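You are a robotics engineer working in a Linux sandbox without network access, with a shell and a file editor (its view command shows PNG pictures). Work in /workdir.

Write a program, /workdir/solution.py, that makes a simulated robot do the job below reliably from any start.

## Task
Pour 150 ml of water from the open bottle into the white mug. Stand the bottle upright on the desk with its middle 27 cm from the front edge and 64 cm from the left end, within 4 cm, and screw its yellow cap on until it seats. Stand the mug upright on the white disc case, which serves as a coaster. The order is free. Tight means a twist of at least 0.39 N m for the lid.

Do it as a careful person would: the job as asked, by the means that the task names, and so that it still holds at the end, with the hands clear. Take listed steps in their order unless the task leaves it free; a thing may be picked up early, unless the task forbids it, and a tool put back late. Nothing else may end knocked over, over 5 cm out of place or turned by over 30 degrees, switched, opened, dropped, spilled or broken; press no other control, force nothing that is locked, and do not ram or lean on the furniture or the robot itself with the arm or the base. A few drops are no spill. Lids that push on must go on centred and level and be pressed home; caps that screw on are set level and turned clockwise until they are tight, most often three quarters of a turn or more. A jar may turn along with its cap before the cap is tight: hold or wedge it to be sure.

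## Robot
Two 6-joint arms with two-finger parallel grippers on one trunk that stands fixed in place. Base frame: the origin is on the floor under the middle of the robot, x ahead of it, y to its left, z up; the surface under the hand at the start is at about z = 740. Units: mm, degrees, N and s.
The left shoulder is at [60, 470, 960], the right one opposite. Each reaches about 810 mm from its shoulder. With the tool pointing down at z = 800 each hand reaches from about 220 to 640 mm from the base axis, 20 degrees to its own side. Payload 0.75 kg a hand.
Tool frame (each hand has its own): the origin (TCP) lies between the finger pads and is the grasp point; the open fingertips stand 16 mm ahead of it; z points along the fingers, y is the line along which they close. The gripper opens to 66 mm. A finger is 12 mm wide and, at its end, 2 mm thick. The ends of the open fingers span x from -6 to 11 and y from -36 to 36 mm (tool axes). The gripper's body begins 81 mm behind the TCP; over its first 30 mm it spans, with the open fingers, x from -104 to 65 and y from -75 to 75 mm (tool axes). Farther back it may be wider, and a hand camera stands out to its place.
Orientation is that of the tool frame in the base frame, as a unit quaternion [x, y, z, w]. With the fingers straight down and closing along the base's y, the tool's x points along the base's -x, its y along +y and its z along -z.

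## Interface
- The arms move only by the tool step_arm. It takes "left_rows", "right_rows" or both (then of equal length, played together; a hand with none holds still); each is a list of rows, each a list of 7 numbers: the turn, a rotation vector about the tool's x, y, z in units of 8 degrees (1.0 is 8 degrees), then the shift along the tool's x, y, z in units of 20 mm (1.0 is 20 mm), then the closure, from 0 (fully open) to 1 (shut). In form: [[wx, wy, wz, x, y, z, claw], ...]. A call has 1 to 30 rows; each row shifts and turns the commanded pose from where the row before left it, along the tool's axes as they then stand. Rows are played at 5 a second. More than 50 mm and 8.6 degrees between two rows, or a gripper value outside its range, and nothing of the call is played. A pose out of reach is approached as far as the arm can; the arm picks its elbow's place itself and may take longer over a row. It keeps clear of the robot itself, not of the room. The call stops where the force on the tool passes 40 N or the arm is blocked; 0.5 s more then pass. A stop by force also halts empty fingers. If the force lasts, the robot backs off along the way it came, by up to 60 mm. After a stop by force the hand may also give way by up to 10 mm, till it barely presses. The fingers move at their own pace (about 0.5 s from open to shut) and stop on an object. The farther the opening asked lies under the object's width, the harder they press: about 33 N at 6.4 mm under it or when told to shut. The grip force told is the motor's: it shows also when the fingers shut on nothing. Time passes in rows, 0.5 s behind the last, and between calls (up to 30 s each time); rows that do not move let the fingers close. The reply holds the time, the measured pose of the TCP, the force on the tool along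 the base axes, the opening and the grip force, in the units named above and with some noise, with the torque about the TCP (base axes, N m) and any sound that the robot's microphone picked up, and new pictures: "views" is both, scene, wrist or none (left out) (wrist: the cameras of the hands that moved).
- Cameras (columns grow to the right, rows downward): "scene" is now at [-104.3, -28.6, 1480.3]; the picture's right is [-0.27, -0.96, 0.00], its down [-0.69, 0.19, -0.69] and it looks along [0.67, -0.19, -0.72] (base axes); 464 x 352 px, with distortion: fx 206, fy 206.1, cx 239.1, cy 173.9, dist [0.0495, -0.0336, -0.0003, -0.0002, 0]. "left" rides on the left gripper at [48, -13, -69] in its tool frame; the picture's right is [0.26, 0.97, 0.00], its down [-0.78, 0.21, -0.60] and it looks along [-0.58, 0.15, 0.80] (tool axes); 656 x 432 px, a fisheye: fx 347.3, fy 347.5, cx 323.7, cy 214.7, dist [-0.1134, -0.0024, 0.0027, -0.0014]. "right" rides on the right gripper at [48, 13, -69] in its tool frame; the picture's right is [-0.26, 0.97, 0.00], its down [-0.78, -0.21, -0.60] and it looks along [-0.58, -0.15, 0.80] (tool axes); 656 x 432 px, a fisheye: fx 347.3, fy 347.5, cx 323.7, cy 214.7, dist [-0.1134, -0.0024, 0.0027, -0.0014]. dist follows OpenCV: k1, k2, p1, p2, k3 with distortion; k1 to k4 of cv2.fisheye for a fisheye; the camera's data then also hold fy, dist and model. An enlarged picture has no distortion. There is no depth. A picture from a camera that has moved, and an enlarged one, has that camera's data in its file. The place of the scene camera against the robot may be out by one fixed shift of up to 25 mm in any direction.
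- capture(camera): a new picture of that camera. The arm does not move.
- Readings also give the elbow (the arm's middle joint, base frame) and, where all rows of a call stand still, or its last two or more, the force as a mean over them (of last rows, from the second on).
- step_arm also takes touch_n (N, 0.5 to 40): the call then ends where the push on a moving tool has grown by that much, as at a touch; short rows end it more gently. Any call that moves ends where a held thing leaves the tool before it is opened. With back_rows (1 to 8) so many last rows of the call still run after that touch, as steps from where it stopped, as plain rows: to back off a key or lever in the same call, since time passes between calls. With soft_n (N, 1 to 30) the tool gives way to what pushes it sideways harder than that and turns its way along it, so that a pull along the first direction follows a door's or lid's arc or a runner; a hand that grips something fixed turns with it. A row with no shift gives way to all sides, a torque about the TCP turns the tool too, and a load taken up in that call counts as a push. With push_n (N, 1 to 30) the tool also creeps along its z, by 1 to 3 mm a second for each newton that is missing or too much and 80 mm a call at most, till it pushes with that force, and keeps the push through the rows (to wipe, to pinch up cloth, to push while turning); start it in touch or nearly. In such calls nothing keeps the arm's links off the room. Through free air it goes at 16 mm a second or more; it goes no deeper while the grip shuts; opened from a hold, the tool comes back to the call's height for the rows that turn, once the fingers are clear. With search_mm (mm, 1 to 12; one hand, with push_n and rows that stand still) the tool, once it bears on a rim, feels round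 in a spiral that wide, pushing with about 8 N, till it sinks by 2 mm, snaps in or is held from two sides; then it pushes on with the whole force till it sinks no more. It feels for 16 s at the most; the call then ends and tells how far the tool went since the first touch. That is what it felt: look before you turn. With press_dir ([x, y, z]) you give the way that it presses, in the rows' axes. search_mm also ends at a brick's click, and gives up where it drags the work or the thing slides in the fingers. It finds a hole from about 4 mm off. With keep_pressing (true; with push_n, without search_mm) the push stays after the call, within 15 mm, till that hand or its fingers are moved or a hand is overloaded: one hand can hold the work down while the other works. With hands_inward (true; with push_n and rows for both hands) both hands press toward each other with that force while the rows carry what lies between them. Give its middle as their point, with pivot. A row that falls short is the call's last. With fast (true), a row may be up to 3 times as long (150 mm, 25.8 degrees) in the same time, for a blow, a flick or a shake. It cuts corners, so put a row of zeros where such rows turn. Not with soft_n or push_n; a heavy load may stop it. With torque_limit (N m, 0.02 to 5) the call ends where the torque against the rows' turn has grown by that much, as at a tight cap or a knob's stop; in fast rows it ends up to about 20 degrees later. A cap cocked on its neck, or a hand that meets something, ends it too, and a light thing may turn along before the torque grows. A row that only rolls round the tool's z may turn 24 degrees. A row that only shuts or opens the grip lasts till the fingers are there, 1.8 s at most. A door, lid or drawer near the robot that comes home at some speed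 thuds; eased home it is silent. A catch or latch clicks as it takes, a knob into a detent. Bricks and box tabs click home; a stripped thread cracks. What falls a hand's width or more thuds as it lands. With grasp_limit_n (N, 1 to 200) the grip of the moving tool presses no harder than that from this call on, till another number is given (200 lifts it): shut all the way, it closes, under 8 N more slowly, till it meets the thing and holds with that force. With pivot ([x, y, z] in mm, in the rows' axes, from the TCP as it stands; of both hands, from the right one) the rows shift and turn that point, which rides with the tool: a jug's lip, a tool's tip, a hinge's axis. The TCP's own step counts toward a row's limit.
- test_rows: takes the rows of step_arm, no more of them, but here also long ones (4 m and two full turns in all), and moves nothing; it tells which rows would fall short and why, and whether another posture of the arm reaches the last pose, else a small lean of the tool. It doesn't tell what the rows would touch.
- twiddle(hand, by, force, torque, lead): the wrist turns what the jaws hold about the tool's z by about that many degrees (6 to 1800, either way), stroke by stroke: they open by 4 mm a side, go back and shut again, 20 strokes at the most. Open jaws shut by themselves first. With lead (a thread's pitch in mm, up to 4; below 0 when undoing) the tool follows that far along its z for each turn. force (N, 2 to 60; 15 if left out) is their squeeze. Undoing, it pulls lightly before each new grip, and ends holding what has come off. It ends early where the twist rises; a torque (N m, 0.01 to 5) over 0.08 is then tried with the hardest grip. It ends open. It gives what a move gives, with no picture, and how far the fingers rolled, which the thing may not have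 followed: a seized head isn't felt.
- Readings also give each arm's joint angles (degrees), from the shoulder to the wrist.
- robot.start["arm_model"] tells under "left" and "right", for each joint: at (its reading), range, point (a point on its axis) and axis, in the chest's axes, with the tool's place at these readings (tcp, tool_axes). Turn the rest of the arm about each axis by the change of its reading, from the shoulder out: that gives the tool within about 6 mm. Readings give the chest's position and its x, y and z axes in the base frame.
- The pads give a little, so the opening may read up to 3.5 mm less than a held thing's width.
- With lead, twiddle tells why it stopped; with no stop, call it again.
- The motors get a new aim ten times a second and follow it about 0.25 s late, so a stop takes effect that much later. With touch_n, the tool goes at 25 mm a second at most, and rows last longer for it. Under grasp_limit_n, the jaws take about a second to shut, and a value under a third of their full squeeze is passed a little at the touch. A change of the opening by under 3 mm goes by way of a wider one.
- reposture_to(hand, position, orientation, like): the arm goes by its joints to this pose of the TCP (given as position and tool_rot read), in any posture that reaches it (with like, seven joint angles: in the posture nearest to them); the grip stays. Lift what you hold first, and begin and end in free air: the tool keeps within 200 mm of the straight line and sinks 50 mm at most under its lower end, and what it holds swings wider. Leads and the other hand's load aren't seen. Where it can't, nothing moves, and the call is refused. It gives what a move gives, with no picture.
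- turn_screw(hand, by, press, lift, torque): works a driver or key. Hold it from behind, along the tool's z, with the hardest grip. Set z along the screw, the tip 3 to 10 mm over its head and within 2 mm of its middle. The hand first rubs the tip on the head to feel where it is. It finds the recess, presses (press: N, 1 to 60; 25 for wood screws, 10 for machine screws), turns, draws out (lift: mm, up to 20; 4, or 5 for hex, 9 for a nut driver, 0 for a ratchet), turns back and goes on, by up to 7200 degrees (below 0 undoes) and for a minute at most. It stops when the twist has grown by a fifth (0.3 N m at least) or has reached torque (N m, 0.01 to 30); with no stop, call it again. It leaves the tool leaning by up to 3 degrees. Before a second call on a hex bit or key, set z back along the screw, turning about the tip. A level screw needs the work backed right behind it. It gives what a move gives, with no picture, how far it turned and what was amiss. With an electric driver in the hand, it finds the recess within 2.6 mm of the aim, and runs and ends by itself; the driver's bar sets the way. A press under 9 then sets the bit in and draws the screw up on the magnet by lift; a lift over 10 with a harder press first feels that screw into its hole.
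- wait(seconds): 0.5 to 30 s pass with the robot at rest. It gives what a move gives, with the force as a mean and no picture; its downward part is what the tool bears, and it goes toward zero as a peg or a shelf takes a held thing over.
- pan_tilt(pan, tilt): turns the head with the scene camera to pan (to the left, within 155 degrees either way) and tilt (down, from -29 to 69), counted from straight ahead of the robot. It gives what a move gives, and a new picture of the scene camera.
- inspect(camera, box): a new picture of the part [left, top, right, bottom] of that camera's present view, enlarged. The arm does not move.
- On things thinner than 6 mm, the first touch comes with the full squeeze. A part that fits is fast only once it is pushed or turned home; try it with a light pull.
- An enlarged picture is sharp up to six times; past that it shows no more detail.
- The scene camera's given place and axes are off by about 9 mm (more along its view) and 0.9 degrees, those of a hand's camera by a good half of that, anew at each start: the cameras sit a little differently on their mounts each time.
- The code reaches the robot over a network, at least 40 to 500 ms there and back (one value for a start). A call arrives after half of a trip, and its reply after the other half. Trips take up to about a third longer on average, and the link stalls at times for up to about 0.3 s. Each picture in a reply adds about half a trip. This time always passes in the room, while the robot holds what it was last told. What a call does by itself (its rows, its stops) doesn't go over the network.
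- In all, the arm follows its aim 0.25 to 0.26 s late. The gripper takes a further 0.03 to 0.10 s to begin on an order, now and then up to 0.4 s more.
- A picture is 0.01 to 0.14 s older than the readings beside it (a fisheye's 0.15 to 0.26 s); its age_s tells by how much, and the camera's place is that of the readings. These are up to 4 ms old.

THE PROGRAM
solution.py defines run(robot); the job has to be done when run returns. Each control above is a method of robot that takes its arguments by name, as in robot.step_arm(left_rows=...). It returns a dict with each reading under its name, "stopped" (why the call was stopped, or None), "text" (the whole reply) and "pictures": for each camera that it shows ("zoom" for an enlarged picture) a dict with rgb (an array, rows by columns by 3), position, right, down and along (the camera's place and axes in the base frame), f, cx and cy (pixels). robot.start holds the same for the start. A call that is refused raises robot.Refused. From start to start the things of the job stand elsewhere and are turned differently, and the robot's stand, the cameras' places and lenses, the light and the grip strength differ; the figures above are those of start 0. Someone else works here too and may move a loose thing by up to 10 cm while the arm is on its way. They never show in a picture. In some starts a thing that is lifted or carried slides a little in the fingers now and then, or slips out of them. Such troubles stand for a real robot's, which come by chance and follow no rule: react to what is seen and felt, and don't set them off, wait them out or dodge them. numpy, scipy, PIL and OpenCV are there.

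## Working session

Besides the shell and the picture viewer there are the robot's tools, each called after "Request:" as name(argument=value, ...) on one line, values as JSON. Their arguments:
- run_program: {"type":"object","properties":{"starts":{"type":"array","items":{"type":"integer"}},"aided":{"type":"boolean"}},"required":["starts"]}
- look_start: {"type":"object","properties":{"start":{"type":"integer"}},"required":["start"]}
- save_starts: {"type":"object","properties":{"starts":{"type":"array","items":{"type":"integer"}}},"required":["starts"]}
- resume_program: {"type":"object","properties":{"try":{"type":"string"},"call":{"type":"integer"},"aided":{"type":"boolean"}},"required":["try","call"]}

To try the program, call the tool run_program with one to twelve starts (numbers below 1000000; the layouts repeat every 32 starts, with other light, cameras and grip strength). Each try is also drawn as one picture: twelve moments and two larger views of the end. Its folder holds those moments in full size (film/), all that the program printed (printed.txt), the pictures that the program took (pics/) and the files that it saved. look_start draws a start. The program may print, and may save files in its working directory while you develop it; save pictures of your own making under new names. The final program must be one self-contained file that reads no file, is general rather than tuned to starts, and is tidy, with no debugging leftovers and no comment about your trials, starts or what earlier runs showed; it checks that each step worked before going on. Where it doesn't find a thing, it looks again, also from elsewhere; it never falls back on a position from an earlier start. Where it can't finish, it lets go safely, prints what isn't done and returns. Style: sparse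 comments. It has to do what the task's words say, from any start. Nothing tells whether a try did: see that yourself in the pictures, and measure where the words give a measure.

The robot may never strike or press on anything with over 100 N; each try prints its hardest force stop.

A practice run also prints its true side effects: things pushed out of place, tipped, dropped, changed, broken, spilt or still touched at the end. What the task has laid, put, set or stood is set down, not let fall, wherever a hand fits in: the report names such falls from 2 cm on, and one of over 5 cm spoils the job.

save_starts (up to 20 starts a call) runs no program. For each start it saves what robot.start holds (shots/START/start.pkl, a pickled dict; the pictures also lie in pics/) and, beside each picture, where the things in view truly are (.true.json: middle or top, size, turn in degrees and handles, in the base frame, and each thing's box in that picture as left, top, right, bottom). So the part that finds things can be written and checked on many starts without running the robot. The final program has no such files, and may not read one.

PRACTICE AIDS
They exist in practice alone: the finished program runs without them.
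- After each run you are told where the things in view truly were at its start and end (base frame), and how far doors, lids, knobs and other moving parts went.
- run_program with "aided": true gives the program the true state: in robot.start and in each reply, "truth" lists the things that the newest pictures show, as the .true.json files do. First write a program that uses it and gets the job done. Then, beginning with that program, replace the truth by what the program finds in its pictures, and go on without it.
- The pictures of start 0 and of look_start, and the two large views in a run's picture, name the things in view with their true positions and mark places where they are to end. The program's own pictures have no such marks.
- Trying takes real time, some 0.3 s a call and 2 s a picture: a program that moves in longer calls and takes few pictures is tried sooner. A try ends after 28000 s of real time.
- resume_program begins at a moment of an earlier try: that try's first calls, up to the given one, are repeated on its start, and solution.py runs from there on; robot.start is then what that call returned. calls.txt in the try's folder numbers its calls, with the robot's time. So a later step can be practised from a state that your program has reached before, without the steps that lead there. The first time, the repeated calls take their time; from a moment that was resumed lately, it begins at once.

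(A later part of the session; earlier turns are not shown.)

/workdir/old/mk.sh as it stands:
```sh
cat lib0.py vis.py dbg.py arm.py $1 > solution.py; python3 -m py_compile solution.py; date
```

```bash
cd /workdir && sed -n 1,420p job.py
```

```text
FROM_FRONT, FROM_LEFT = 270.0, 640.0
ML_PER_MM = np.pi * (MUG_R - MUG_WALL) ** 2 / 1e3
LEVEL, LEAST_LEVEL = MUG_FLOOR + 150 / ML_PER_MM, MUG_FLOOR + 140 / ML_PER_MM
REST_TILT, FIRST_TILT, LAST_TILT = 59.0, 79.5, 92.0
RISE = 9.0  # mm of level for each further degree of tilt, at the most
TIGHT, SEAT = 0.39, 7.0  # N m, and how far the cap sinks before its thread takes
TRIES = 8
GRIP_Z, CARRY, STAGE, SWING = 100.0, 25.0, 22.0, 5.0
BOTTLE_WIDTH, WALL_WIDTH, CAP_WIDTH = (48, 65), (1.5, 20), (22, 35)


def stood(kind, found, eye, z):
    """Slides what was found along the line of sight until it stands at the height z."""
    half = (kind.low + kind.high) / 2 * found.up
    return Pose(on_level(eye, found.p + half, z + half[2]) - half, found.R, found.score)


def side_hold(bottle, heading, back=0.0, z=GRIP_Z, lean=80):
    plumb = upright(bottle.up)
    R = plumb @ attitude(heading, lean)
    return Pose(bottle.p + plumb @ (z * UP - back * along(heading)) - 2.5 * R[:, 0], R)


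def side_way(bottle, heading):
    high = SAFE_Z - DESK_Z
    return [side_hold(bottle, heading, *stage)
            for stage in ((100, high, 90), (95, 120), (60, 170), (0, 170), (0, GRIP_Z), (0, high, 90))]


def rim_hold(mug, heading, side, lean):
    """Pinches the wall as deep as the leaning finger fits in, so that a sliding mug lands before it is out."""
    plumb, slope = upright(mug.up), np.tan(np.radians(lean + 15))
    depth = np.clip(46 / slope, 20, 36)
    run = depth * slope
    sag = 35 - np.sqrt(35 ** 2 - (run / 2 + 4) ** 2)
    tip = (MUG_H - depth) * UP + side * (37 - sag / 2) * along(heading + 90) + (run / 2 - 10) * along(heading)
    R = plumb @ attitude(heading, lean)
    return Pose(mug.p + plumb @ tip - R @ [7.5, 0, 16], R)


def top_hold(top, up, heading, above=0.0):
    return Pose(top + (6 + above) * up, upright(up) @ attitude(heading, 0))


def route(start, end, centre, gap=145):
    """Stages from start to end that bend round the near side of the centre."""
    ends = [(max(apart(p, centre), gap), bearing(p - centre) % 360) for p in (start, end)]
    bow = np.array([start, *(centre + r * along(a) for r, a in np.linspace(*ends, 12)), end])
    length = np.r_[0, np.cumsum(apart(bow[1:], bow[:-1]))]
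    marks = np.linspace(0, length[-1], int(length[-1] / STAGE) + 2)[1:]
    return [np.array([np.interp(m, length, bow[:, 0]), np.interp(m, length, bow[:, 1]), start[2]]) for m in marks]


Pinch = namedtuple("Pinch", "arm room cost first last side lean poses")


class Hold:
    """How the bottle sits in a hand."""

    def __init__(self, arm, bottle, heading):
        self.arm, self.heading = arm, heading
        self.plumb = turn(UP, -heading) @ upright(bottle.up) @ turn(UP, heading)
        self.inside = arm.pose.inverse() * Pose(bottle.p, turn(UP, heading) @ self.plumb)
        self.waist, self.width = self.inside(GRIP_Z * UP), arm.width

    def tool(self, waist, heading, tilt=0.0):
        R = turn(UP, heading) @ turn([1, 0, 0], tilt) @ self.plumb
        return Pose(waist + self.arm.bias - GRIP_Z * R[:, 2], R) * self.inside.inverse()

    def bottle(self):
        return (self.arm.pose * self.inside).moved(-self.arm.bias)

    def renew(self):
        """Looks how the bottle sits now. It hangs low over the desk, so after a mishap it can go down right here."""
        self.arm.way_back = []
        self.arm.check_load()
        self.inside = self.arm.pose.inverse() * self.arm.see(BOTTLE, self.arm.pose * self.inside, 24)
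        slid, self.width = np.linalg.norm(self.inside(GRIP_Z * UP) - self.waist), self.arm.width
        log('slid', slid, self.arm.width)
        check(slid < 13, "the bottle has slid in the fingers")


class Job:
    def __init__(self, robot):
        self.robot, self.head = robot, Head(robot)
        self.arms = self.left, self.right = Arm(robot, "left"), Arm(robot, "right")
        self.desk, self.goal = DESK_Z, None
        self.at = {}
        self.level, self.steepest, self.capped, self.tight = 0.0, 0.0, False, False

    # Places are kept as the scene camera sees them; arm.bias carries them over to an arm.

    def settle(self, kind, found, eye):
        raised = stood(kind, found, eye, self.desk + CASE[2])
        if kind is MUG and COASTER in self.at and apart(raised.p, self.at[COASTER].p) < CASE[0] / 2:
            return raised
        return stood(kind, found, eye, self.desk)

    def spot(self, kind, guess, span=0):
        return self.settle(kind, self.head.see(kind, guess, span), self.head.view.p)

    def overview(self, eye, span):
        middle = np.array([470, -50, self.desk])
        return eye.look(middle + grid((span - 40, span - 40), (span, span), (0, 1)), 20), middle

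    def scan(self, kind, view, middle, span):
        found = Pose(middle)
        for guess in guesses(view, kind, middle, span):
            found = max(found, self.spot(kind, guess), key=lambda f: f.score)
            if found.score > kind.sure:
                break
        return found

    def find(self, *kinds, needed=True):
        missing = list(kinds)
        for pan, span in ((0, 260), (-25, 320), (25, 320))[:3 if needed else 1]:
            if pan:
                self.head.face(pan)
            view, middle = self.overview(self.head, span)
            for kind in list(missing):
                found = self.scan(kind, view, middle, span)
                if found.score > kind.least:
                    self.at[kind] = found
                    missing.remove(kind)
            if pan:
                self.head.face()
            if not missing:
                return True
        if needed:
            for kind in missing:
                self.find_by_hand(kind)
        return needed

    def find_by_hand(self, kind):
        for arm in self.arms:
            arm.park()
            arm.go(Pose([300, 190 * arm.outward - 50, SAFE_Z + 40], attitude(-35 * arm.outward, 0)), rest=5)
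            view, middle = self.overview(arm, 260)
            fits = [fit(view, kind.shapes[-1], guess, (30, 30, 30, 5, 5, 3 * (kind is COASTER)))
                    for guess in guesses(view, kind, middle + arm.bias, 260)]
            found = max(fits, key=lambda f: f.score)
            arm.park()
            if found.score > kind.sure:
                self.at[kind] = Pose([*(found.p - arm.bias)[:2], self.desk], found.R)
                return
        raise Missed(f"the {kind.name} is nowhere to be seen")

    def recheck(self, *kinds):
        """Stops the step if one of these has been moved; an arm may hide it, so it has to show elsewhere."""
        for kind in kinds:
            found = self.spot(kind, self.at[kind])
            if found.score < kind.sure:
                view, middle = self.overview(self.head, 260)
                found = self.scan(kind, view, self.at[kind].p, 130)
            if found.score > kind.sure and apart(found.p, self.at[kind].p) > 12:
                self.at[kind] = found
                raise Missed(f"the {kind.name} has been moved")

    def sight(self, arm, kind):
        """Finds the thing with the hand's camera, and from that how the arm's readings lie against the scene camera."""
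        found = arm.see(kind, Pose(self.at[kind].p + [*arm.bias[:2], DESK_Z - self.desk]), 55, rise=34)
        self.recheck(kind)
        self.take_bias(arm, found.p - self.at[kind].p)
        return found

    def take_bias(self, arm, bias):
        for each in self.arms:
            if each is arm or not each.sighted:
                each.bias = bias
        arm.sighted = True

    def posts(self, arm, kind, place=None):
        pose = self.at[kind] if place is None else Pose(place)
        return [np.r_[pose([x, 0, top]) + arm.bias, r] for x, top, r in kind.posts]

    def measure_desk(self):
        self.head.face()
        self.find(BOTTLE, MUG)
        heights = [self.head.see(kind, self.at[kind]).p[2] for kind in (BOTTLE, MUG)]
        self.desk = np.clip(np.mean(heights), DESK_Z - 35, DESK_Z + 35)
        for arm in self.arms:
            arm.bias = (DESK_Z - self.desk) * UP
        self.find(BOTTLE, MUG, CAP)
        # The robot's stand hides the front edge, except far to the right.
        end_gap = self.desk_edge([430, 520], along(-90), 130, ((0, 48), (20, 48)))
        front_gap = self.desk_edge([130, -1050], along(0), 220, ((-45, 40), (-55, 42)))
        self.goal = self.at[CAP].p + [FROM_FRONT - front_gap, end_gap - FROM_LEFT, 0]
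        log('desk', self.desk, 'goal', self.goal, 'from cap', self.goal - self.at[CAP].p)

    def desk_edge(self, near, inward, half, glances):
        """The edge's distance from the cap, with both seen in one pose of the head."""
        middle, run = np.array([*near, self.desk]), half * np.cross(UP, inward)
        for glance in glances:
            self.head.face(*glance)
            cap = self.spot(CAP, self.at[CAP], 40)
            view = self.head.look([middle + a * run + b * inward for a, b in product((1, -1), (130, -130))], 10)
            edge = find_edge(view, middle, inward, half)
            self.head.face()
            if edge.score > 0.5 and cap.score > CAP.least:
                return edge.local(cap.p) @ inward
        raise Missed("an edge of the desk isn't seen")

    def side_heading(self, arm, place, stages=slice(None), margin=0):
        bottle, posts = Pose(place + arm.bias), self.posts(arm, MUG)
        room, heading = max((arm.room(side_way(bottle, arm.radial(bottle.p) + a)[stages], posts) - abs(a) / 20,
                             arm.radial(bottle.p) + a) for a in range(-50, 51, 10))
        return heading if room > margin else None

    def take_bottle(self, arm):
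        heading = self.side_heading(arm, self.at[BOTTLE].p)
        check(heading is not None, f"the {arm.side} hand has no way to the bottle")
        high, low = side_way(Pose(self.at[BOTTLE].p + arm.bias), heading)[:2]
        arm.park(sideways=True)
        arm.open(66)
        arm.go(high)
        self.recheck(BOTTLE, MUG)
        arm.go(low, speed=25, rest=5)
        bottle = self.sight(arm, BOTTLE)
        check(arm.room(side_way(Pose(bottle.p), heading), self.posts(arm, MUG)) > -8, f"the {arm.side} hand lacks room")
        arm.go(side_hold(bottle, heading, 60, 115), speed=10, within=4)
        bottle = arm.see(BOTTLE, bottle, 10)
        # The label fills the open jaws, so they go round the taper and slide down from there.
        arm.through([side_hold(bottle, heading, 60, 170), side_hold(bottle, heading, 0, 170)], speed=8, within=3)
        arm.go(side_hold(bottle, heading, 0, 138), speed=4, within=2)
        bottle = arm.see(BOTTLE, bottle)
        arm.go(side_hold(bottle, heading), speed=4, within=2)
        arm.close(BOTTLE_WIDTH, gently=True)
        held = arm.see(BOTTLE, bottle)
        found = self.spot(BOTTLE, self.at[BOTTLE], 30)
        self.take_bias(arm, held.p - (found if found.score > BOTTLE.least else self.at[BOTTLE]).p)
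        log('bias', arm.side, arm.bias)
        log_true(self.robot, 'bottle')
        return Hold(arm, Pose(held.p, bottle.R), heading)

    def carry(self, hold, place, heading):
        arm = hold.arm
        if arm.way_back is None:
            arm.lift(CARRY)
            hold.renew()
        start = np.array([*hold.bottle().p[:2], self.desk + GRIP_Z + CARRY])
        points = route(start, place, self.at[MUG].p)
        for point, turned in zip(points, np.linspace(hold.heading, heading, len(points) + 1)[1:]):
            arm.way_back, hold.heading = [], turned
            arm.go(hold.tool(point, hold.heading), speed=8, spin=3)
            if point is points[-1] or abs(arm.width - hold.width) > 0.9:
                hold.renew()
        log_true(self.robot, 'bottle')

    def put_bottle(self, hold, place):
        heading = self.side_heading(hold.arm, place, slice(4, 5))
        check(heading is not None, f"the {hold.arm.side} hand can't put the bottle down there")
        self.carry(hold, place, heading)
        hold.arm.go(hold.tool(place + (GRIP_Z + 15) * UP, hold.heading), speed=5, within=5)
        hold.arm.set_down()
        hold.arm.leave()
        log_true(self.robot, 'bottle')

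    def free_place(self, near, cap_gap, suits):
        gaps = {MUG: 175, COASTER: 175, CAP: cap_gap}
        places = self.goal + grid((220, 10), (220, 10), (0, 1))
        places = places[(places[:, 0] < self.goal[0] + 45) & (places[:, 1] > self.goal[1] - 45)]
        demands = ((1, 10), (0.86, 10), (0.72, 10), (0.86, 4), (0.72, 0))
        for (share, margin), place in product(demands, places[np.argsort(apart(places, near))]):
            if (all(apart(place, self.at[kind].p) > share * gap for kind, gap in gaps.items() if kind in self.at)
                    and self.side_heading(self.right, place, margin=0.8 * margin) is not None and suits(place, margin)):
                log('place', place, place - self.goal)
                return place
        raise Missed("there is no free place for the bottle")

    def pinches(self):
        """The ways to carry the mug to the case by its wall, leaving the bottle aside; the easiest first."""
        ways = []
        for arm, lean, side in product(self.arms, (15, 22, 30, 37, 44, 50, 55), (1, -1)):
            mug, seat = Pose(self.at[MUG].p + arm.bias), Pose(self.at[COASTER](CASE[2] * UP) + arm.bias)
            for a, b in product(range(-60, 61, 10), (-15, 0, 15)):
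                first, last = arm.radial(mug.p) + a, arm.radial(seat.p) + b
                view = Pose(mug.p - 90 * along(first) + 200 * UP, attitude(first, 0.6 * lean - 8))
                high = arm.drawn_in(Pose([*view.p[:2], SAFE_Z], view.R))
                pick, put = rim_hold(mug, first, side, lean), rim_hold(seat, last, side, lean)
                room = arm.room([view, pick, put, put.moved(60 * UP)])
                if room > -8:
                    room = min(room, arm.room([pick], self.posts(arm, MUG)[1:]))
                    ways.append(Pinch(arm, room, (lean / 20) ** 2 + (abs(a) + abs(b)) / 25, first, last, side, lean,
                                      [high, *high.toward(view, 2), *view.toward(pick, 4), *pick.toward(put, 4)]))
        return sorted(ways, key=lambda way: way.cost - way.room)

    def plan_pinch(self, ways, bottle, margin=2):
        """The easiest of these ways with the bottle standing there, unless the bottle leaves too little room."""
        if not ways or apart(np.linspace(self.at[MUG].p, self.at[COASTER].p, 12), bottle).min() < 130:
            return None
        margin, free = min(margin, max(way.room for way in ways) - 3), []
        for way in ways:
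            room = min(way.room, way.arm.room(way.poses, self.posts(way.arm, BOTTLE, bottle)))
            if room > max(margin, -8):
                free.append(way._replace(room=room))
        return min(free, key=lambda way: way.cost - way.room, default=None)

    def mug_seated(self):
        return COASTER in self.at and apart(self.at[MUG].p, self.at[COASTER].p) < 24

    def clear_way(self):
        self.find(CAP, needed=False)
        hold = self.take_bottle(self.right)
        ways = self.pinches()[:40] if COASTER in self.at else None
        place = self.free_place(self.goal, 85, lambda p, margin: ways is None or self.plan_pinch(ways, p, margin))
        self.put_bottle(hold, place)
        self.find(COASTER, BOTTLE, MUG)

    def seat_mug(self):
        if not self.mug_seated():
            self.find(COASTER, needed=False)
        self.find(BOTTLE, MUG)
        if self.mug_seated():
            return
        way = COASTER in self.at and self.plan_pinch(self.pinches(), self.at[BOTTLE].p)
        if not way:
            self.clear_way()
            way = self.plan_pinch(self.pinches(), self.at[BOTTLE].p, -3)
            check(way, "neither hand has a way to the mug")
        arm, first, (high, _, view) = way.arm, way.first, way.poses[:3]
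        arm.park()
        arm.open(44)
        arm.go(high)
        self.recheck(BOTTLE, MUG)
        arm.go(view, speed=25, rest=5)
        mug = self.sight(arm, MUG)
        self.recheck(COASTER)
        way = self.plan_pinch([w for w in self.pinches() if w.arm is arm and abs(w.first - first) < 15], self.at[BOTTLE].p, -3)
        log('pinch', way and (way.arm.side, *np.round(way[1:7])))
        check(way, f"the {arm.side} hand has no way to the mug")
        arm.go(rim_hold(mug, way.first, way.side, way.lean).moved(62 * UP), speed=15, spin=5, within=3)
        mug = arm.see(MUG, mug, 10)
        arm.go(rim_hold(mug, way.first, way.side, way.lean), speed=6, within=3)
        arm.close(WALL_WIDTH)
        log_true(self.robot, 'mug')
        pick, width, spin = arm.goal, arm.width, turn(UP, way.last - way.first)
        seat = mug.p + self.at[COASTER](CASE[2] * UP) - self.at[MUG].p - SWING * along(way.last)
        put = Pose(seat + spin @ (pick.p - mug.p), spin @ pick.R)
        arm.lift(put.p[2] - pick.p[2] + 20)
        log_true(self.robot, 'mug')
        arm.way_back = []
        for stage in arm.goal.toward(put.moved(18 * UP), int(apart(pick.p, put.p) / 28) + 1):
            check(arm.width > 0.72 * width, "the mug has slid in the fingers")
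            arm.go(stage, speed=10, spin=3, within=6)
            log_true(self.robot, 'mug')
        arm.trim(4)
        arm.check_load()
        log_true(self.robot, 'mug')
        arm.set_down()
        arm.leave()
        log_true(self.robot, 'mug', 'disc case')
        self.find(MUG)
        self.recheck(COASTER)
        check(self.mug_seated(), "the mug isn't on the middle of the case")

    def workable(self, place, margin):
        """Whether the left hand can hold the bottle there while the right one fetches the cap and works on the top."""
        above = top_hold(place + self.right.bias + CROWN * UP, UP, self.right.radial(place), 60)
        heading = self.side_heading(self.left, place, margin=margin)
        if heading is None or self.right.room([above]) < margin:
            return False
        return self.capped or self.cap_roll(place, side_hold(Pose(place + self.left.bias), heading), margin / 2 - 3) is not None

    def cap_roll(self, bottle, holder, margin):
        """The roll at which the right hand gets at the cap, with the bottle there and the left hand in that pose."""
        arm, cap = self.right, self.at[CAP](CAP_H * UP) + self.right.bias
        other = holder(HAND[:, :3]) - self.left.bias + arm.bias
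        posts = [*self.posts(arm, BOTTLE, bottle), *self.posts(arm, MUG), *np.c_[other + np.outer(HAND[:, 3], UP), HAND[:, 3]]]
        holds = {roll: [top_hold(cap, UP, arm.radial(cap) - roll)] for roll in range(-150, 121, 30)}
        roll = max(holds, key=lambda roll: min(arm.room(holds[roll], posts), 10) - roll / 100)
        return roll if arm.room(holds[roll], posts) >= min(margin, arm.room(holds[roll])) else None

    def station(self):
        return self.free_place(self.goal + [-70, 70, 0], 140, self.workable)

    def overlook(self, heading):
        """Posts the left hand's camera beside the mug; gives the frame that carries places round the rim over to it."""
        arm, R, rim = self.left, attitude(heading, 45), self.at[MUG](MUG_H * UP)
        arm.park()
        arm.open(66)
        arm.go(Pose(rim + arm.bias + 35 * UP - 200 * R[:, 2], R), speed=25, rest=8)
        mug = arm.see(MUG, self.sight(arm, MUG))
        return Pose(mug(MUG_H * UP), upright(mug.up)) * Pose(-rim)

    def watch_pour(self, hold, beside):
        """How far the bottle's ring is from where the arm has it, and the level in the mug, if it shows."""
        hold.arm.check_load()
        guess, mug = hold.bottle(), self.at[MUG]
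        view = self.head.look([guess(LABEL_LOW * UP), guess(MOUTH * UP), mug(MUG_H * UP)], 45)
        bottle = best(view, bottle_shape, guess, grid((36, 1.5), (36, 1.5), (0, 1)), 1.5)
        bottle = fit(view, bottle_shape, bottle, (10, 10, 10, 4, 4, 0), (6, 4, 3, 2, 1.2, 0.8))
        ring = on_level(view.p, bottle(RING_LOW * UP), guess(RING_LOW * UP)[2])
        rim = fit(view, mug_shape, mug, (10, 10, 10, 0.5, 0.5, 0))
        level, score = waterline(view, rim)
        log('watch', bottle.score, 'ring off', ring - guess(RING_LOW * UP), 'tilt', float(np.degrees(np.arccos(guess.up[2]))), float(np.degrees(np.arccos(bottle.up[2]))), 'rim', rim.score, rim.p - mug.p, 'level', level, score)
        log_true(self.robot, 'bottle')
        check(rim.score > 0.3 and apart(rim(MUG_H * UP), mug(MUG_H * UP)) < 15, "the mug has been moved")
        check(bottle.score > 0.15, "the bottle isn't seen over the mug")
        neck = self.left.see(NECK, beside * bottle.moved(ring - bottle(RING_LOW * UP)), 24, 2)
        log('beside', beside.local(neck(RING_LOW * UP)) - ring, crossing(view.p, ring, beside.local(self.left.eye.p), beside.local(neck(RING_LOW * UP))) - ring, 'guess z', guess(RING_LOW * UP)[2] - self.desk)
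        ring = crossing(view.p, ring, *beside.local([self.left.eye.p, neck(RING_LOW * UP)]))
        log('ring', ring - mug(MUG_H * UP))
        return ring - guess(RING_LOW * UP), level if score > 0.5 else None

    def pour(self):
        if self.level > LEAST_LEVEL:
            return
        self.seat_mug()
        self.find(CAP)
        station, arm, mug = self.station(), self.right, self.at[MUG].p
        # From the mug's right the arm has the shortest reach, and the hand leaves the view into the mug free.
        heading, drift = bearing(mug - self.head.view.p) + 18, np.zeros(3)

        def waist(tilt, back):
            reach = np.interp(tilt, [REST_TILT, 70], [136, 119])
            return mug - drift + reach * along(heading - 90) - back * along(heading)

        def poised(tilt, back=0):
```

```bash
cd /workdir && sed -n 420,670p job.py
```

```text
        def poised(tilt, back=0):
            return hold.tool(waist(tilt, back) + (MUG_H + 38) * UP, heading, -tilt)

        beside = self.overlook(heading - 90)
        hold = self.take_bottle(arm)
        width = arm.width
        self.carry(hold, waist(0, 100), heading)
        self.recheck(MUG)
        arm.way_back = [arm.goal]
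        arm.through([poised(tilt, 100) for tilt in (0, 25, 45, REST_TILT)], speed=8, spin=3, within=6)
        arm.go(poised(REST_TILT), speed=8, within=5)
        # The level shows only while nothing flows, so the water goes in by doses, each at a steeper tilt.
        tilt, dry, drifts, way_back = None, 0, [], arm.way_back
        for _ in range(30):
            arm.way_back = way_back
            seen, level = self.watch_pour(hold, beside)
            check(level or not self.level, "the water's level no longer shows")
            dry = dry + 1 if level and level < self.level + 0.5 else 0
            self.level = level or 0
            if self.level > LEVEL - 1.7 or tilt and tilt > LAST_TILT:
                break
            off, drift = np.linalg.norm(seen - drift), seen
            drifts.append(drift)
            # Following a bottle that has slid far would bring the hand onto the mug's handle.
            check(np.linalg.norm(drift - drifts[0]) < 16 and arm.width > width - 2, "the bottle has slid in the fingers")
            if off > 7:
                arm.go(poised(REST_TILT), speed=4, rest=3)
                continue
            step = max((LEVEL - 0.8 - level) / RISE, min(0.15 * dry, 0.4)) if level else 1.3
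            self.steepest = tilt = tilt + step if tilt else max(FIRST_TILT, self.steepest - 2)
            arm.through([poised(70), poised(73)], spin=2, rest=2)
            arm.catch_up(7)
            arm.go(poised(77), spin=1.5)
            arm.go(poised(tilt), spin=0.5, rest=15)
            log('dose', tilt, float(np.degrees(np.arccos(hold.bottle().up[2]))))
            log_true(self.robot, 'bottle')
            arm.go(poised(70), spin=3, rest=4)
            arm.go(poised(REST_TILT), spin=3, rest=4)
        arm.go(poised(REST_TILT, 100), speed=8, within=6)
        arm.through([poised(tilt, 100) for tilt in (45, 25, 0)], speed=8, spin=3)
        hold.renew()
        self.put_bottle(hold, station)
        self.left.leave()
        self.gauge()
        check(self.level > LEAST_LEVEL, "there is too little water in the mug")

    def gauge(self):
        view = self.head.look([self.at[MUG](MUG_H * UP)], 55)
        level, score = waterline(view, fit(view, mug_shape, self.at[MUG], (10, 10, 10, 0.5, 0.5, 0)))
        log('gauge', level, score)
        if score > 0.5:
            self.level = level

    def take_top(self, kind, thing, heights, span):
        """Closes the right hand on the cap from above."""
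        arm, heading = self.right, bearing(-self.right.goal.R[:, 0])
        for above in heights:
            arm.go(top_hold(thing(kind.high * UP), thing.up, heading, above), speed=above / 5, within=1 + above / 20)
            thing, span = arm.see(kind, thing, span, 3), 5
        arm.go(top_hold(thing(kind.high * UP), thing.up, heading, 1), speed=3, within=1.5)
        arm.close(CAP_WIDTH)
        return thing

    def hover(self, kind, roll, back=0):
        arm, place = self.right, self.at[kind].p + self.right.bias
        arm.park()
        arm.open(48)
        arm.go(arm.drawn_in(Pose([*(place - back * along(arm.radial(place)))[:2], SAFE_Z - 30], attitude(arm.radial(place), 0))))
        self.recheck(kind)
        arm.roll_by(roll, spin=8, rest=2)
        return Pose(place)

    def take_cap(self):
        """Raises the cap above the bottle's height; gives its pose in the tool's frame and where it lay."""
        arm, roll = self.right, self.cap_roll(self.at[BOTTLE].p, self.left.pose, -6)
        log('cap roll', roll)
        check(roll is not None, "the right hand has no way to the cap")
        cap = self.take_top(CAP, self.hover(CAP, roll), (75, 35, 15), 40)
        log_true(self.robot, 'lid')
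        cap = arm.see(CAP, cap, 4, 3)
        held = arm.pose.inverse() * cap
        arm.lift(CARRY)
        arm.go(arm.goal.moved((MOUTH + 45 - CARRY) * UP), speed=18, within=8)
        arm.roll_by(-150 - roll, spin=8)
        return held, cap

    def set_cap(self):
        arm = self.right
        # The held cap hides much of the hand's view, so the neck is looked for first.
        neck = arm.see(NECK, self.hover(BOTTLE, 0, 25), 45, 1)
        log_true(self.robot, 'bottle')
        held, lay = self.take_cap()
        neck, way_back = Pose([*neck.p[:2], lay.p[2]], upright(lay.up)), arm.way_back
        R = neck.R @ attitude(arm.radial(neck.p) + 150, 0)

        def over(gap):
            return Pose(neck((MOUTH + gap) * UP) - R @ held.p, R)

        def seated():
            arm.check_load()
            log('sunk', arm.pose.p - seat.p)
            log_true(self.robot, 'lid', 'bottle')
            return arm.pose.p[2] < seat.p[2] + 4.5 and apart(arm.pose.p, seat.p) < 7

        # One camera tells the place least well along the tool's x, so the tries differ that way.
        for nudge in (0.5, 2, -1, 0.5):
            arm.way_back = way_back
            arm.go(over(40), speed=18, within=5)
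            arm.check_load()
            held = arm.pose.inverse() * arm.see(CAP, arm.pose * held, 4)
            log('held', held.p, held.up * 57.3)
            check(apart(held.up, 0) < 0.12, "the cap sits askew in the fingers")
            for gap, span in ((30, 20), (14, 5), (5, 4)):
                neck = stood(NECK, arm.see(NECK, neck, span, 1), arm.eye.p, lay.p[2])
                arm.go(over(gap), speed=3, within=1 + gap / 15)
                log_true(self.robot, 'lid', 'bottle')
            arm.check_load()
            neck = stood(NECK, arm.see(NECK, neck, 4, 1), arm.eye.p, lay.p[2])
            seat = over(-SEAT).moved(nudge * R[:, 0])
            arm.sink(seat)
            if not seated():
                arm.feel()
                if seated():
                    arm.sink(Pose([*arm.pose.p[:2], seat.p[2]], R))
            if seated():
                arm.way_back = way_back + [over(40)]
                return neck, held.p
            arm.go(arm.goal.moved(15 * UP), speed=3, within=3)
        raise Missed("the cap doesn't go onto the neck")

    def try_cap(self, turned, way_back):
        """Pulls lightly. A cap that comes up without the bottle is turned back in the air, to be laid down again."""
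        arm, aim = self.right, self.right.aim
        heights = lambda: np.array([arm.reply[side + "_position"][2] for side in ("right", "left")])
        start = heights()
        for _ in range(20):
            arm.play([arm.aim.moved(3 * UP)], 2)
            cap, bottle = heights() - start
            log('pull', cap, bottle, arm.push)
            if cap > 7 or arm.push < -25:
                break
        log_true(self.robot, 'lid', 'bottle')
        if cap - bottle > 4:
            arm.go(arm.goal.moved(30 * UP), speed=5, within=5)
            arm.roll_by(-turned, spin=8)
            arm.way_back = way_back
            raise Missed("the cap hasn't caught the thread")
        arm.play(arm.aim.toward(aim, 6), 2)

    def screw(self, neck, pivot):
        arm, turned, way_back = self.right, 0, self.right.way_back
        for _ in range(4):
            twists = []
            while arm.roll < 150:
                rise = twists[-1] - min(twists[0], 0.15) if twists else 0
                step = 4 if rise > 0.15 else 10 if turned > 190 or self.capped else 25
                arm.roll_by(step, pivot, spin=5)
                arm.check_load()
                turned += step
                twists.append(arm.twist)
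                log('twist', turned, float(twists[-1]))
                log_true(self.robot, 'lid', 'bottle')
                rise = np.array(twists) - min(twists[0], 0.15)
                check(self.capped or turned > 130 or rise[-1] < 0.3, "the cap jams")
                if rise[-1] > 1.35 * TIGHT or len(rise) > 4 and rise[-4:].min() > 1.08 * TIGHT:
                    self.capped, arm.way_back = True, None
                    return
            if not self.capped:
                self.try_cap(turned, way_back)
            self.capped = True
            arm.open()
            arm.go(Pose(arm.pose.p + 25 * UP, arm.goal.R), speed=5, within=3)
            arm.roll_by(-150 - arm.roll, spin=8)
            neck, pivot = self.take_top(TOP, neck, (25, 15), 8), (0, 0, 0)
        raise Missed("the cap doesn't get tight")

    def close_bottle(self):
        if self.tight:
            return
        self.find(BOTTLE, MUG)
        place = self.at[BOTTLE].p
        on_top = self.spot(TOP, self.at[BOTTLE]).score > TOP.sure
        self.capped = on_top and (self.capped or not self.find(CAP, needed=False))
        if not self.capped:
            self.find(CAP)
        if not self.workable(place, 0) or not self.capped and apart(place, self.at[CAP].p) < 125:
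            station = self.station()
            if apart(station, place) > 15:
                self.put_bottle(self.take_bottle(self.right), station)
                self.find(BOTTLE)
        hold = self.take_bottle(self.left)
        if self.capped:
            self.screw(self.take_top(TOP, self.hover(BOTTLE, -150), (45, 25, 15), 25), (0, 0, 0))
        else:
            self.screw(*self.set_cap())
        self.tight = True
        self.right.leave()
        log_true(self.robot, 'lid', 'bottle')
        self.put_bottle(hold, self.goal)

    def stand_bottle(self):
        self.find(BOTTLE, MUG)
        if apart(self.at[BOTTLE].p, self.goal) > 18:
            arm = self.left if self.side_heading(self.right, self.at[BOTTLE].p) is None else self.right
            self.put_bottle(self.take_bottle(arm), self.goal)
            self.find(BOTTLE)
            check(apart(self.at[BOTTLE].p, self.goal) < 18, "the bottle stands off its place")

    def set_up(self):
        for arm in self.arms:
            arm.calibrate()
        self.measure_desk()

    def let_go(self):
        for arm in (self.right, self.left):
            for _ in range(8):
                try:
                    arm.leave()
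                    break
                except (Missed, self.robot.Refused) as trouble:
                    print(f"withdrawing the {arm.side} hand: {trouble}")

    def attempt(self, step):
        for _ in range(TRIES):
            try:
                log('=====', step.__name__)
                step()
                return True
            except (Missed, self.robot.Refused) as trouble:
                print(f"{step.__name__}: {trouble}")
                log('MISSED', trouble)
                log_true(self.robot, 'lid', 'bottle', 'mug')
                self.let_go()
        return False


def run(robot):
    robot = Tape(robot, *TAPE)
    job = Job(robot)
    steps = [(job.set_up, "finding the things"), (job.seat_mug, "standing the mug on the case"),
             (job.pour, "pouring the water"), (job.close_bottle, "screwing the cap on"),
             (job.seat_mug, "checking the mug"), (job.stand_bottle, "standing the bottle in its place")]
    for i, (step, _) in enumerate(steps):
        if not job.attempt(step):
            print("Not done:", "; ".join(what for _, what in steps[i:]))
            return
    print(f"Done, with about {(job.level - MUG_FLOOR) * ML_PER_MM:.0f} ml in the mug.")
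```

```bash
cd /workdir && cat arm.py
```

```text
def enlarge(robot, camera, view, points, margin):
    points = np.asarray(points, float).reshape(-1, 3)
    uv = view.pixel((points[:, None] + margin * np.vstack([np.eye(3), -np.eye(3)])).reshape(-1, 3))
    size = np.array(view.rgb.shape[1::-1], float)
    half = np.clip(np.ptp(uv, axis=0), size / 6, size) / 2
    mid = np.clip((uv.min(0) + uv.max(0)) / 2, half, size - half)
    return View(robot.inspect(camera=camera, box=[float(x) for x in (*(mid - half), *(mid + half))])["pictures"]["zoom"])


class Head:
    def __init__(self, robot):
        self.robot = robot
        self.view = None

    def face(self, pan=0, tilt=48):
        self.view = View(self.robot.pan_tilt(pan=pan, tilt=tilt)["pictures"]["scene"])

    def look(self, points, margin):
        view = enlarge(self.robot, "scene", self.view, points, margin)
        keep(view)
        return view

    def see(self, kind, guess, span=0):
        view = self.look(guess([kind.low * UP, kind.high * UP]), kind.radius + span + 15)
        if span:
            guess = best(view, kind.shapes[-1], guess, grid((span, 1.5), (span, 1.5), (0, 1)), 1.5)
        found = fit(view, kind.shapes[-1], guess, (30, 30, 30, 0.5, 0.5, 3 * (kind is COASTER)))
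        log('   spot', kind.name, found.p, found.score)
        if kind is MUG:
            yaws = np.arange(0, 360, 4)
            found.R = turn(UP, yaws[handle_scores(view, Pose(found.p), yaws).argmax()])
        return found


DESK_Z, SAFE_Z, EASY_REACH = 740.0, 1055.0, 585.0
STAND_FRONT, STAND_TOP = 170.0, 835.0
# balls (x, y, z, radius) that enclose the open hand, in tool axes
HAND = np.array([[2, 35, 8, 8], [2, -35, 8, 8], [0, 45, -30, 18], [0, -45, -30, 18], [0, 55, -75, 25], [0, -55, -75, 25],
                 [0, 55, -105, 25], [0, -55, -105, 25], [45, 0, -85, 25], [-80, 0, -100, 28], [-40, 0, -110, 35],
                 [0, 0, -120, 50], [0, 0, -160, 45], [0, 0, -200, 50]], float)


class Arm:
    def __init__(self, robot, side):
        self.robot, self.side = robot, side
        self.outward = 1 if side == "left" else -1
        model = robot.start["arm_model"][side]
        joints = np.array([model["point"][i] for i in (1, 3, 5)] + [model["tcp"]]) + robot.start["chest position"]
        self.shoulder, self.links = joints[0], np.linalg.norm(np.diff(joints, axis=0), axis=1)
        self.take(robot.start)
        self.aim = self.goal = self.pose
        self.claw, self.opening = 0.0, 66
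        self.lens = robot.start["pictures"][side]
        view = View(self.lens)
        self.told = self.mount = self.pose.inverse() * Pose(view.p, view.R)
        self.bias, self.sighted = np.zeros(3), False
        self.parked = None
        self.way_back = None

    def take(self, reply):
        s = self.side
        self.reply = reply
        self.pose = Pose(reply[s + "_position"], Rot.from_quat(reply[s + "_tool_rot"]).as_matrix())
        self.roll = reply[s + "_joint angles"][-1]
        self.width = reply[s + "_width"]
        self.twist = -np.array(reply[s + "_ft_torque"]) @ self.pose.up
        self.push = reply[s + "_ft_force"][2]
        return reply

    @property
    def eye(self):
        return self.pose * self.mount

    def radial(self, p):
        return bearing(p - self.shoulder)

    def wrist(self, pose):
        return pose.p - self.links[2] * pose.up - self.shoulder

    def drawn_in(self, pose):
        wrist = self.wrist(pose)
        excess = np.hypot(*wrist[:2]) - np.sqrt(EASY_REACH ** 2 - wrist[2] ** 2)
        return pose.moved(-max(excess, 0) * along(bearing(wrist)))

    def posture(self, pose):
        """Balls round the hand and forearm, and the degrees left before the arm is stretched, folded or singular."""
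        wrist = self.wrist(pose)
        fold = np.degrees(np.arccos(min(np.linalg.norm(wrist) / self.links[:2].sum(), 1)))
        slope = np.degrees(np.arctan2(np.hypot(*wrist[:2]), wrist[2]))
        forearm = np.sin(np.radians(slope + fold)) * along(bearing(wrist)) + np.cos(np.radians(slope + fold)) * UP
        bend = np.degrees(np.arccos(np.clip(forearm @ pose.up, -1, 1)))
        balls = np.r_[np.c_[pose(HAND[:, :3]), HAND[:, 3]],
                      [[*(self.shoulder + wrist - back * forearm), 42] for back in (50, 100, 150, 200)]]
        return balls, min((fold - 12) / 2, 66 - fold, 78 - slope + fold, (bend - 12) / 2, 120 - bend)

    def room(self, poses, posts=()):
        """The least margin along these poses, in mm or fifths of a degree; below zero they won't do."""
        balls, ease = map(np.array, zip(*map(self.posture, poses)))
        gaps = [np.maximum(balls[..., 0] - STAND_FRONT, balls[..., 2] - STAND_TOP)]
        gaps += [np.maximum(apart(balls[..., :3], post[:3]) - post[3], balls[..., 2] - post[2]) for post in posts]
        return min((np.array(gaps) - balls[..., 3]).min() - 8, 5 * ease.min(), 20)

    def play(self, poses, rest=0, **options):
        rows, last = [], self.aim
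        for pose in poses:
            rows.append([*(rotvec(last.R.T @ pose.R) / 8), *(last.local(pose.p) / 20), self.claw])
            last = pose
        rows = np.array(rows + [[0] * 6 + [self.claw]] * rest).tolist()
        for i in range(0, len(rows), 30):
            reply = self.take(self.robot.step_arm(**{self.side + "_rows": rows[i:i + 30]}, **options))
            stopped = reply["stopped"] or poses and next((key for key in reply if "out of reach" in key), None)
            log_move(self)
            if stopped:
                self.aim = self.goal = self.pose
                raise (Jolted if "force" in stopped else Missed)(f"the {self.side} arm stopped: {stopped}")
        self.aim = last

    def through(self, poses, speed=35, spin=7, rest=0, within=None):
        """Moves by the poses, keeping the lead that the command needs over the soft joints."""
        shift, twist = self.aim.p - self.goal.p, self.aim.R @ self.goal.R.T
        steps = [self.aim]
        for pose in poses:
            a, b = steps[-1], Pose(pose.p + shift, twist @ pose.R)
            rows = max(1, np.linalg.norm(b.p - a.p) / speed, np.linalg.norm(rotvec(b.R @ a.R.T)) / spin)
            steps += a.toward(b, int(np.ceil(rows)))
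        self.parked, self.goal = None, poses[-1]
        self.play(steps[1:], max(rest, 2 if within else 0))
        if self.way_back:
            self.way_back = self.way_back + poses
        if within:
            self.trim(within)

    def go(self, pose, **options):
        downward = pose.p[2] < self.goal.p[2] - 3
        try:
            self.through([pose], **options)
        except Jolted:
            # Far out, the joints' friction alone can read as a force that stops the arm.
            if downward:
                raise
            log('JOLT')
            self.through([pose], **options)

    def trim(self, within):
        for _ in range(6):
            d, w = self.goal.p - self.pose.p, rotvec(self.goal.R @ self.pose.R.T)
            if np.linalg.norm(d * [1, 1, 0.5]) < within and np.linalg.norm(w) < 0.5 + 0.4 * within:
                break
            aim = Pose(self.aim.p + np.clip(d * [0.8, 0.8, 0.6], -8, 8), spun(np.clip(0.6 * w, -2, 2)) @ self.aim.R)
            if np.linalg.norm(aim.p - self.goal.p - 15 * UP) > 45:
                break
            self.play([aim], 2)

    def catch_up(self, within):
        """Like trim, in one slow move that leaves the tool's turn as it is."""
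        d = np.clip(self.goal.p - self.pose.p, -25, 25)
        if np.linalg.norm(d) > within:
            self.play(self.aim.toward(self.aim.moved(0.85 * d), 5), 2)

    def roll_by(self, angle, pivot=(0, 0, 0), **options):
        centre, back = self.goal * Pose(pivot), Pose(pivot).inverse()
        self.through([centre * Pose([0, 0, 0], turn(UP, angle * t / 3)) * back for t in (1, 2, 3)], **options)

    def park(self, sideways=False):
        if self.parked is not sideways:
            if sideways:
                heading = -8 * self.outward
                pose = Pose(self.shoulder + 460 * along(heading) + 100 * UP, attitude(heading, 90))
            else:
                pose = Pose(self.shoulder + 340 * along(0) + 140 * UP, attitude(0, 0))
            self.take(self.robot.reposture_to(hand=self.side, position=pose.p.tolist(), like=[0, 20, 0, 100, 0, 0, 0],
                                              orientation=Rot.from_matrix(pose.R).as_quat().tolist()))
            self.aim = self.goal = pose
            self.parked = sideways
            log_move(self)

    def open(self, opening=None):
        self.opening = opening or self.opening
        self.claw, self.way_back = 1 - self.opening / 66, None
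        self.play([], 4)

    def close(self, widths, gently=False):
        self.claw, self.widths = 1.0, widths
        if gently:
            self.play([], 6, grasp_limit_n=8)
        self.play([], 5, grasp_limit_n=200)
        check(self.holds(), f"the {self.side} hand's grip missed")

    def holds(self):
        return self.claw == 1 and self.widths[0] < self.width < self.widths[1]

    def lift(self, height):
        self.way_back = [self.goal.moved(height * UP)]
        self.go(self.goal.moved(height * UP), speed=6, within=4)
        self.check_load()

    def check_load(self):
        check(self.holds(), f"the {self.side} hand lost what it held")

    def sink(self, seat):
        """Lowers the tool in small steps that steer it sideways, until it bears lightly or is down at the seat."""
        self.goal, deepest = seat, self.aim.p[2] - (self.pose.p[2] - seat.p[2]) - 22
        for _ in range(20):
            d, w = seat.p - self.pose.p, rotvec(seat.R @ self.pose.R.T)
            if d[2] > -1.2 or self.aim.p[2] < deepest or self.push > 20:
                break
            down = 2.5 * (apart(d, 0) < 1.2 or d[2] > -SEAT - 1)
            self.play([Pose(self.aim.p + np.clip(0.6 * d, -1.5, 1.5) * [1, 1, 0] - down * UP, spun(0.4 * w) @ self.aim.R)], 2)
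        self.play([self.aim.moved(-3 * UP)], 2)

    def feel(self):
        """Rubs what is held round on the rim that it bears on, until it drops in."""
        self.take(self.robot.step_arm(**{self.side + "_rows": [[0] * 6 + [self.claw]] * 5}, push_n=8, search_mm=4))
        log_move(self)
        self.aim = self.goal = self.pose

    def set_down(self):
        self.play([], 22, push_n=4, press_dir=(self.aim.R.T @ -UP).tolist())
        self.aim = self.goal = self.pose
        self.way_back = None

    def leave(self):
        """Puts back what is still carried, lets go and withdraws upward."""
        if self.parked is not None:
            return
        if self.way_back is not None and self.holds():
            while self.way_back:
                rest = self.way_back[:-1]
                self.go(self.way_back[-1], speed=10, spin=4, within=8)
                self.way_back = rest
            self.set_down()
        self.way_back = None
        if self.width > 1:
            self.open()
        sideways = bool(self.goal.up[2] > -0.4)
        height = max(SAFE_Z - self.goal.p[2], 0)
        way = [self.goal.moved(min(h, height) * UP) for h in (40, 80, height)]
        if sideways:
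            way[-1].R = attitude(bearing(self.goal.up), 90)
        way = [self.drawn_in(pose) for pose in way]
        self.through(way[:2], speed=5)
        self.go(way[2], speed=15)
        self.park(sideways)

    def look(self, points, margin):
        view = View(self.lens)
        view.p, view.R = self.eye.p, self.eye.R
        view = enlarge(self.robot, self.side, view, points, margin)
        self.pose = Pose(view.p, view.R) * self.told.inverse()
        view.p, view.R = self.eye.p, self.eye.R
        keep(view, self)
        return view

    def see(self, kind, guess, span=6, tilt=6, rise=np.inf):
        ends = guess([kind.low * UP, kind.high * UP])
        view, g = self.look(ends, kind.radius + span), kind.grain
        shifts = sight_grid(view, ends.mean(0), span, g, 0.7 * span, 3 * g)
        found = [guess] + likely(view, kind.shapes[0], guess, shifts, g, 1 + span // 5, 7 * g)
        for shape in kind.shapes:
            found = [fit(view, shape, f, (30, 30, 30, tilt, tilt, 0), g * np.array([2.5, 2, 1.5, 1, 0.6, 0.4])) for f in found]
        log('   cands', span, np.array([f.score for f in found]) * 100)
        guess = max([f for f in found if abs(f.p[2] - guess.p[2]) < rise], key=lambda f: f.score, default=Pose(guess.p))
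        log('   see', kind.name, guess.p, guess.up[:2] * 57.3, guess.score, 'in tool', self.pose.local(guess(kind.high * UP)))
        check(guess.score > (0.8 if span > 30 else 0.7) * kind.least, f"the {self.side} hand's camera lost sight of the {kind.name}")
        return guess

    def calibrate(self):
        """Finds the camera's true mount from the fingertips, seen against the bare desk."""
        for x, y, heading in ((280, 400, 80), (290, 350, 100), (300, 300, 60)):
            low = Pose([x, y * self.outward, DESK_Z + 100], attitude(-heading * self.outward, 0))
            self.through([Pose([*low.p[:2], SAFE_Z], low.R), low], speed=45, spin=8, rest=5)
            view, shape = self.look(self.pose([[0, 42, 10], [0, -42, 10]]), 14), finger_shape(self.width)
            found = best(view, shape, self.pose, grid((16, 1.2), (16, 1.2), (16, 2)) @ view.R.T, 1.2)
            found = fit(view, shape, found, (9, 9, 9, 0.5, 0.5, 0.5), (2, 1.5, 1, 0.6, 0.4))
            log('calib', self.side, found.score, (found.inverse() * Pose(view.p, view.R)).p - self.told.p)
            self.go(Pose([*low.p[:2], SAFE_Z], low.R), speed=45)
            if found.score > 0.7:
                self.mount = found.inverse() * Pose(view.p, view.R)
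                break
        self.park()
```

```bash
cd /workdir && for d in runs/053_start251 runs/053_start283 runs/051_start227 runs/053_start248; do echo "== $d"; ls $d | tr '\n' ' '; echo; cat $d/printed.txt; done; cat fin.py; cat mk.sh
```

```text
== runs/053_start251
calls.txt film film.png pics printed.txt solution.py 
seat_mug: the mug has slid in the fingers
seat_mug: the mug has slid in the fingers
seat_mug: the left hand has no way to the mug
seat_mug: the mug has slid in the fingers
seat_mug: the mug isn't on the middle of the case
seat_mug: the mug has slid in the fingers
withdrawing the right hand: the right arm stopped: stopped in row 5 (right hand): the force on the tool passed its limit at 40 N (the readings are from after the stop); the commanded pose is now the measured one
Done, with about 159 ml in the mug.
== runs/053_start283
calls.txt film film.png pics printed.txt solution.py 
seat_mug: the mug has slid in the fingers
Done, with about 148 ml in the mug.
== runs/051_start227
calls.txt film film.png pics printed.txt solution.py 
pour: the bottle has slid in the fingers
close_bottle: the bottle has slid in the fingers
Done, with about 149 ml in the mug.
== runs/053_start248
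calls.txt film film.png pics printed.txt solution.py 
seat_mug: the mug has slid in the fingers
pour: the bottle has slid in the fingers
Done, with about 154 ml in the mug.
import re
s=''.join(open(f).read().strip('\n')+'\n\n\n' for f in ('lib0.py','vis.py','per.py','arm.py','job.py')).rstrip('\n')+'\n'
s=''.join(l for l in s.splitlines(True) if not re.match(r'\s*(log|log_move|log_true|keep)\(|\s*robot = Tape',l))
s=s.replace('''        view = enlarge(self.robot, "scene", self.view, points, margin)
        return view
''','''        return enlarge(self.robot, "scene", self.view, points, margin)
''')
open('solution.py','w').write(s); compile(s,'solution.py','exec')
print(len(s.splitlines()),'lines; longest',max(map(len,s.splitlines())), [w for w in ('log_','Tape','keep(','truth','open(\'') if w in s])
cat lib0.py vis.py per.py dbg.py arm.py $@ > solution.py; python3 -m py_compile solution.py; date
```

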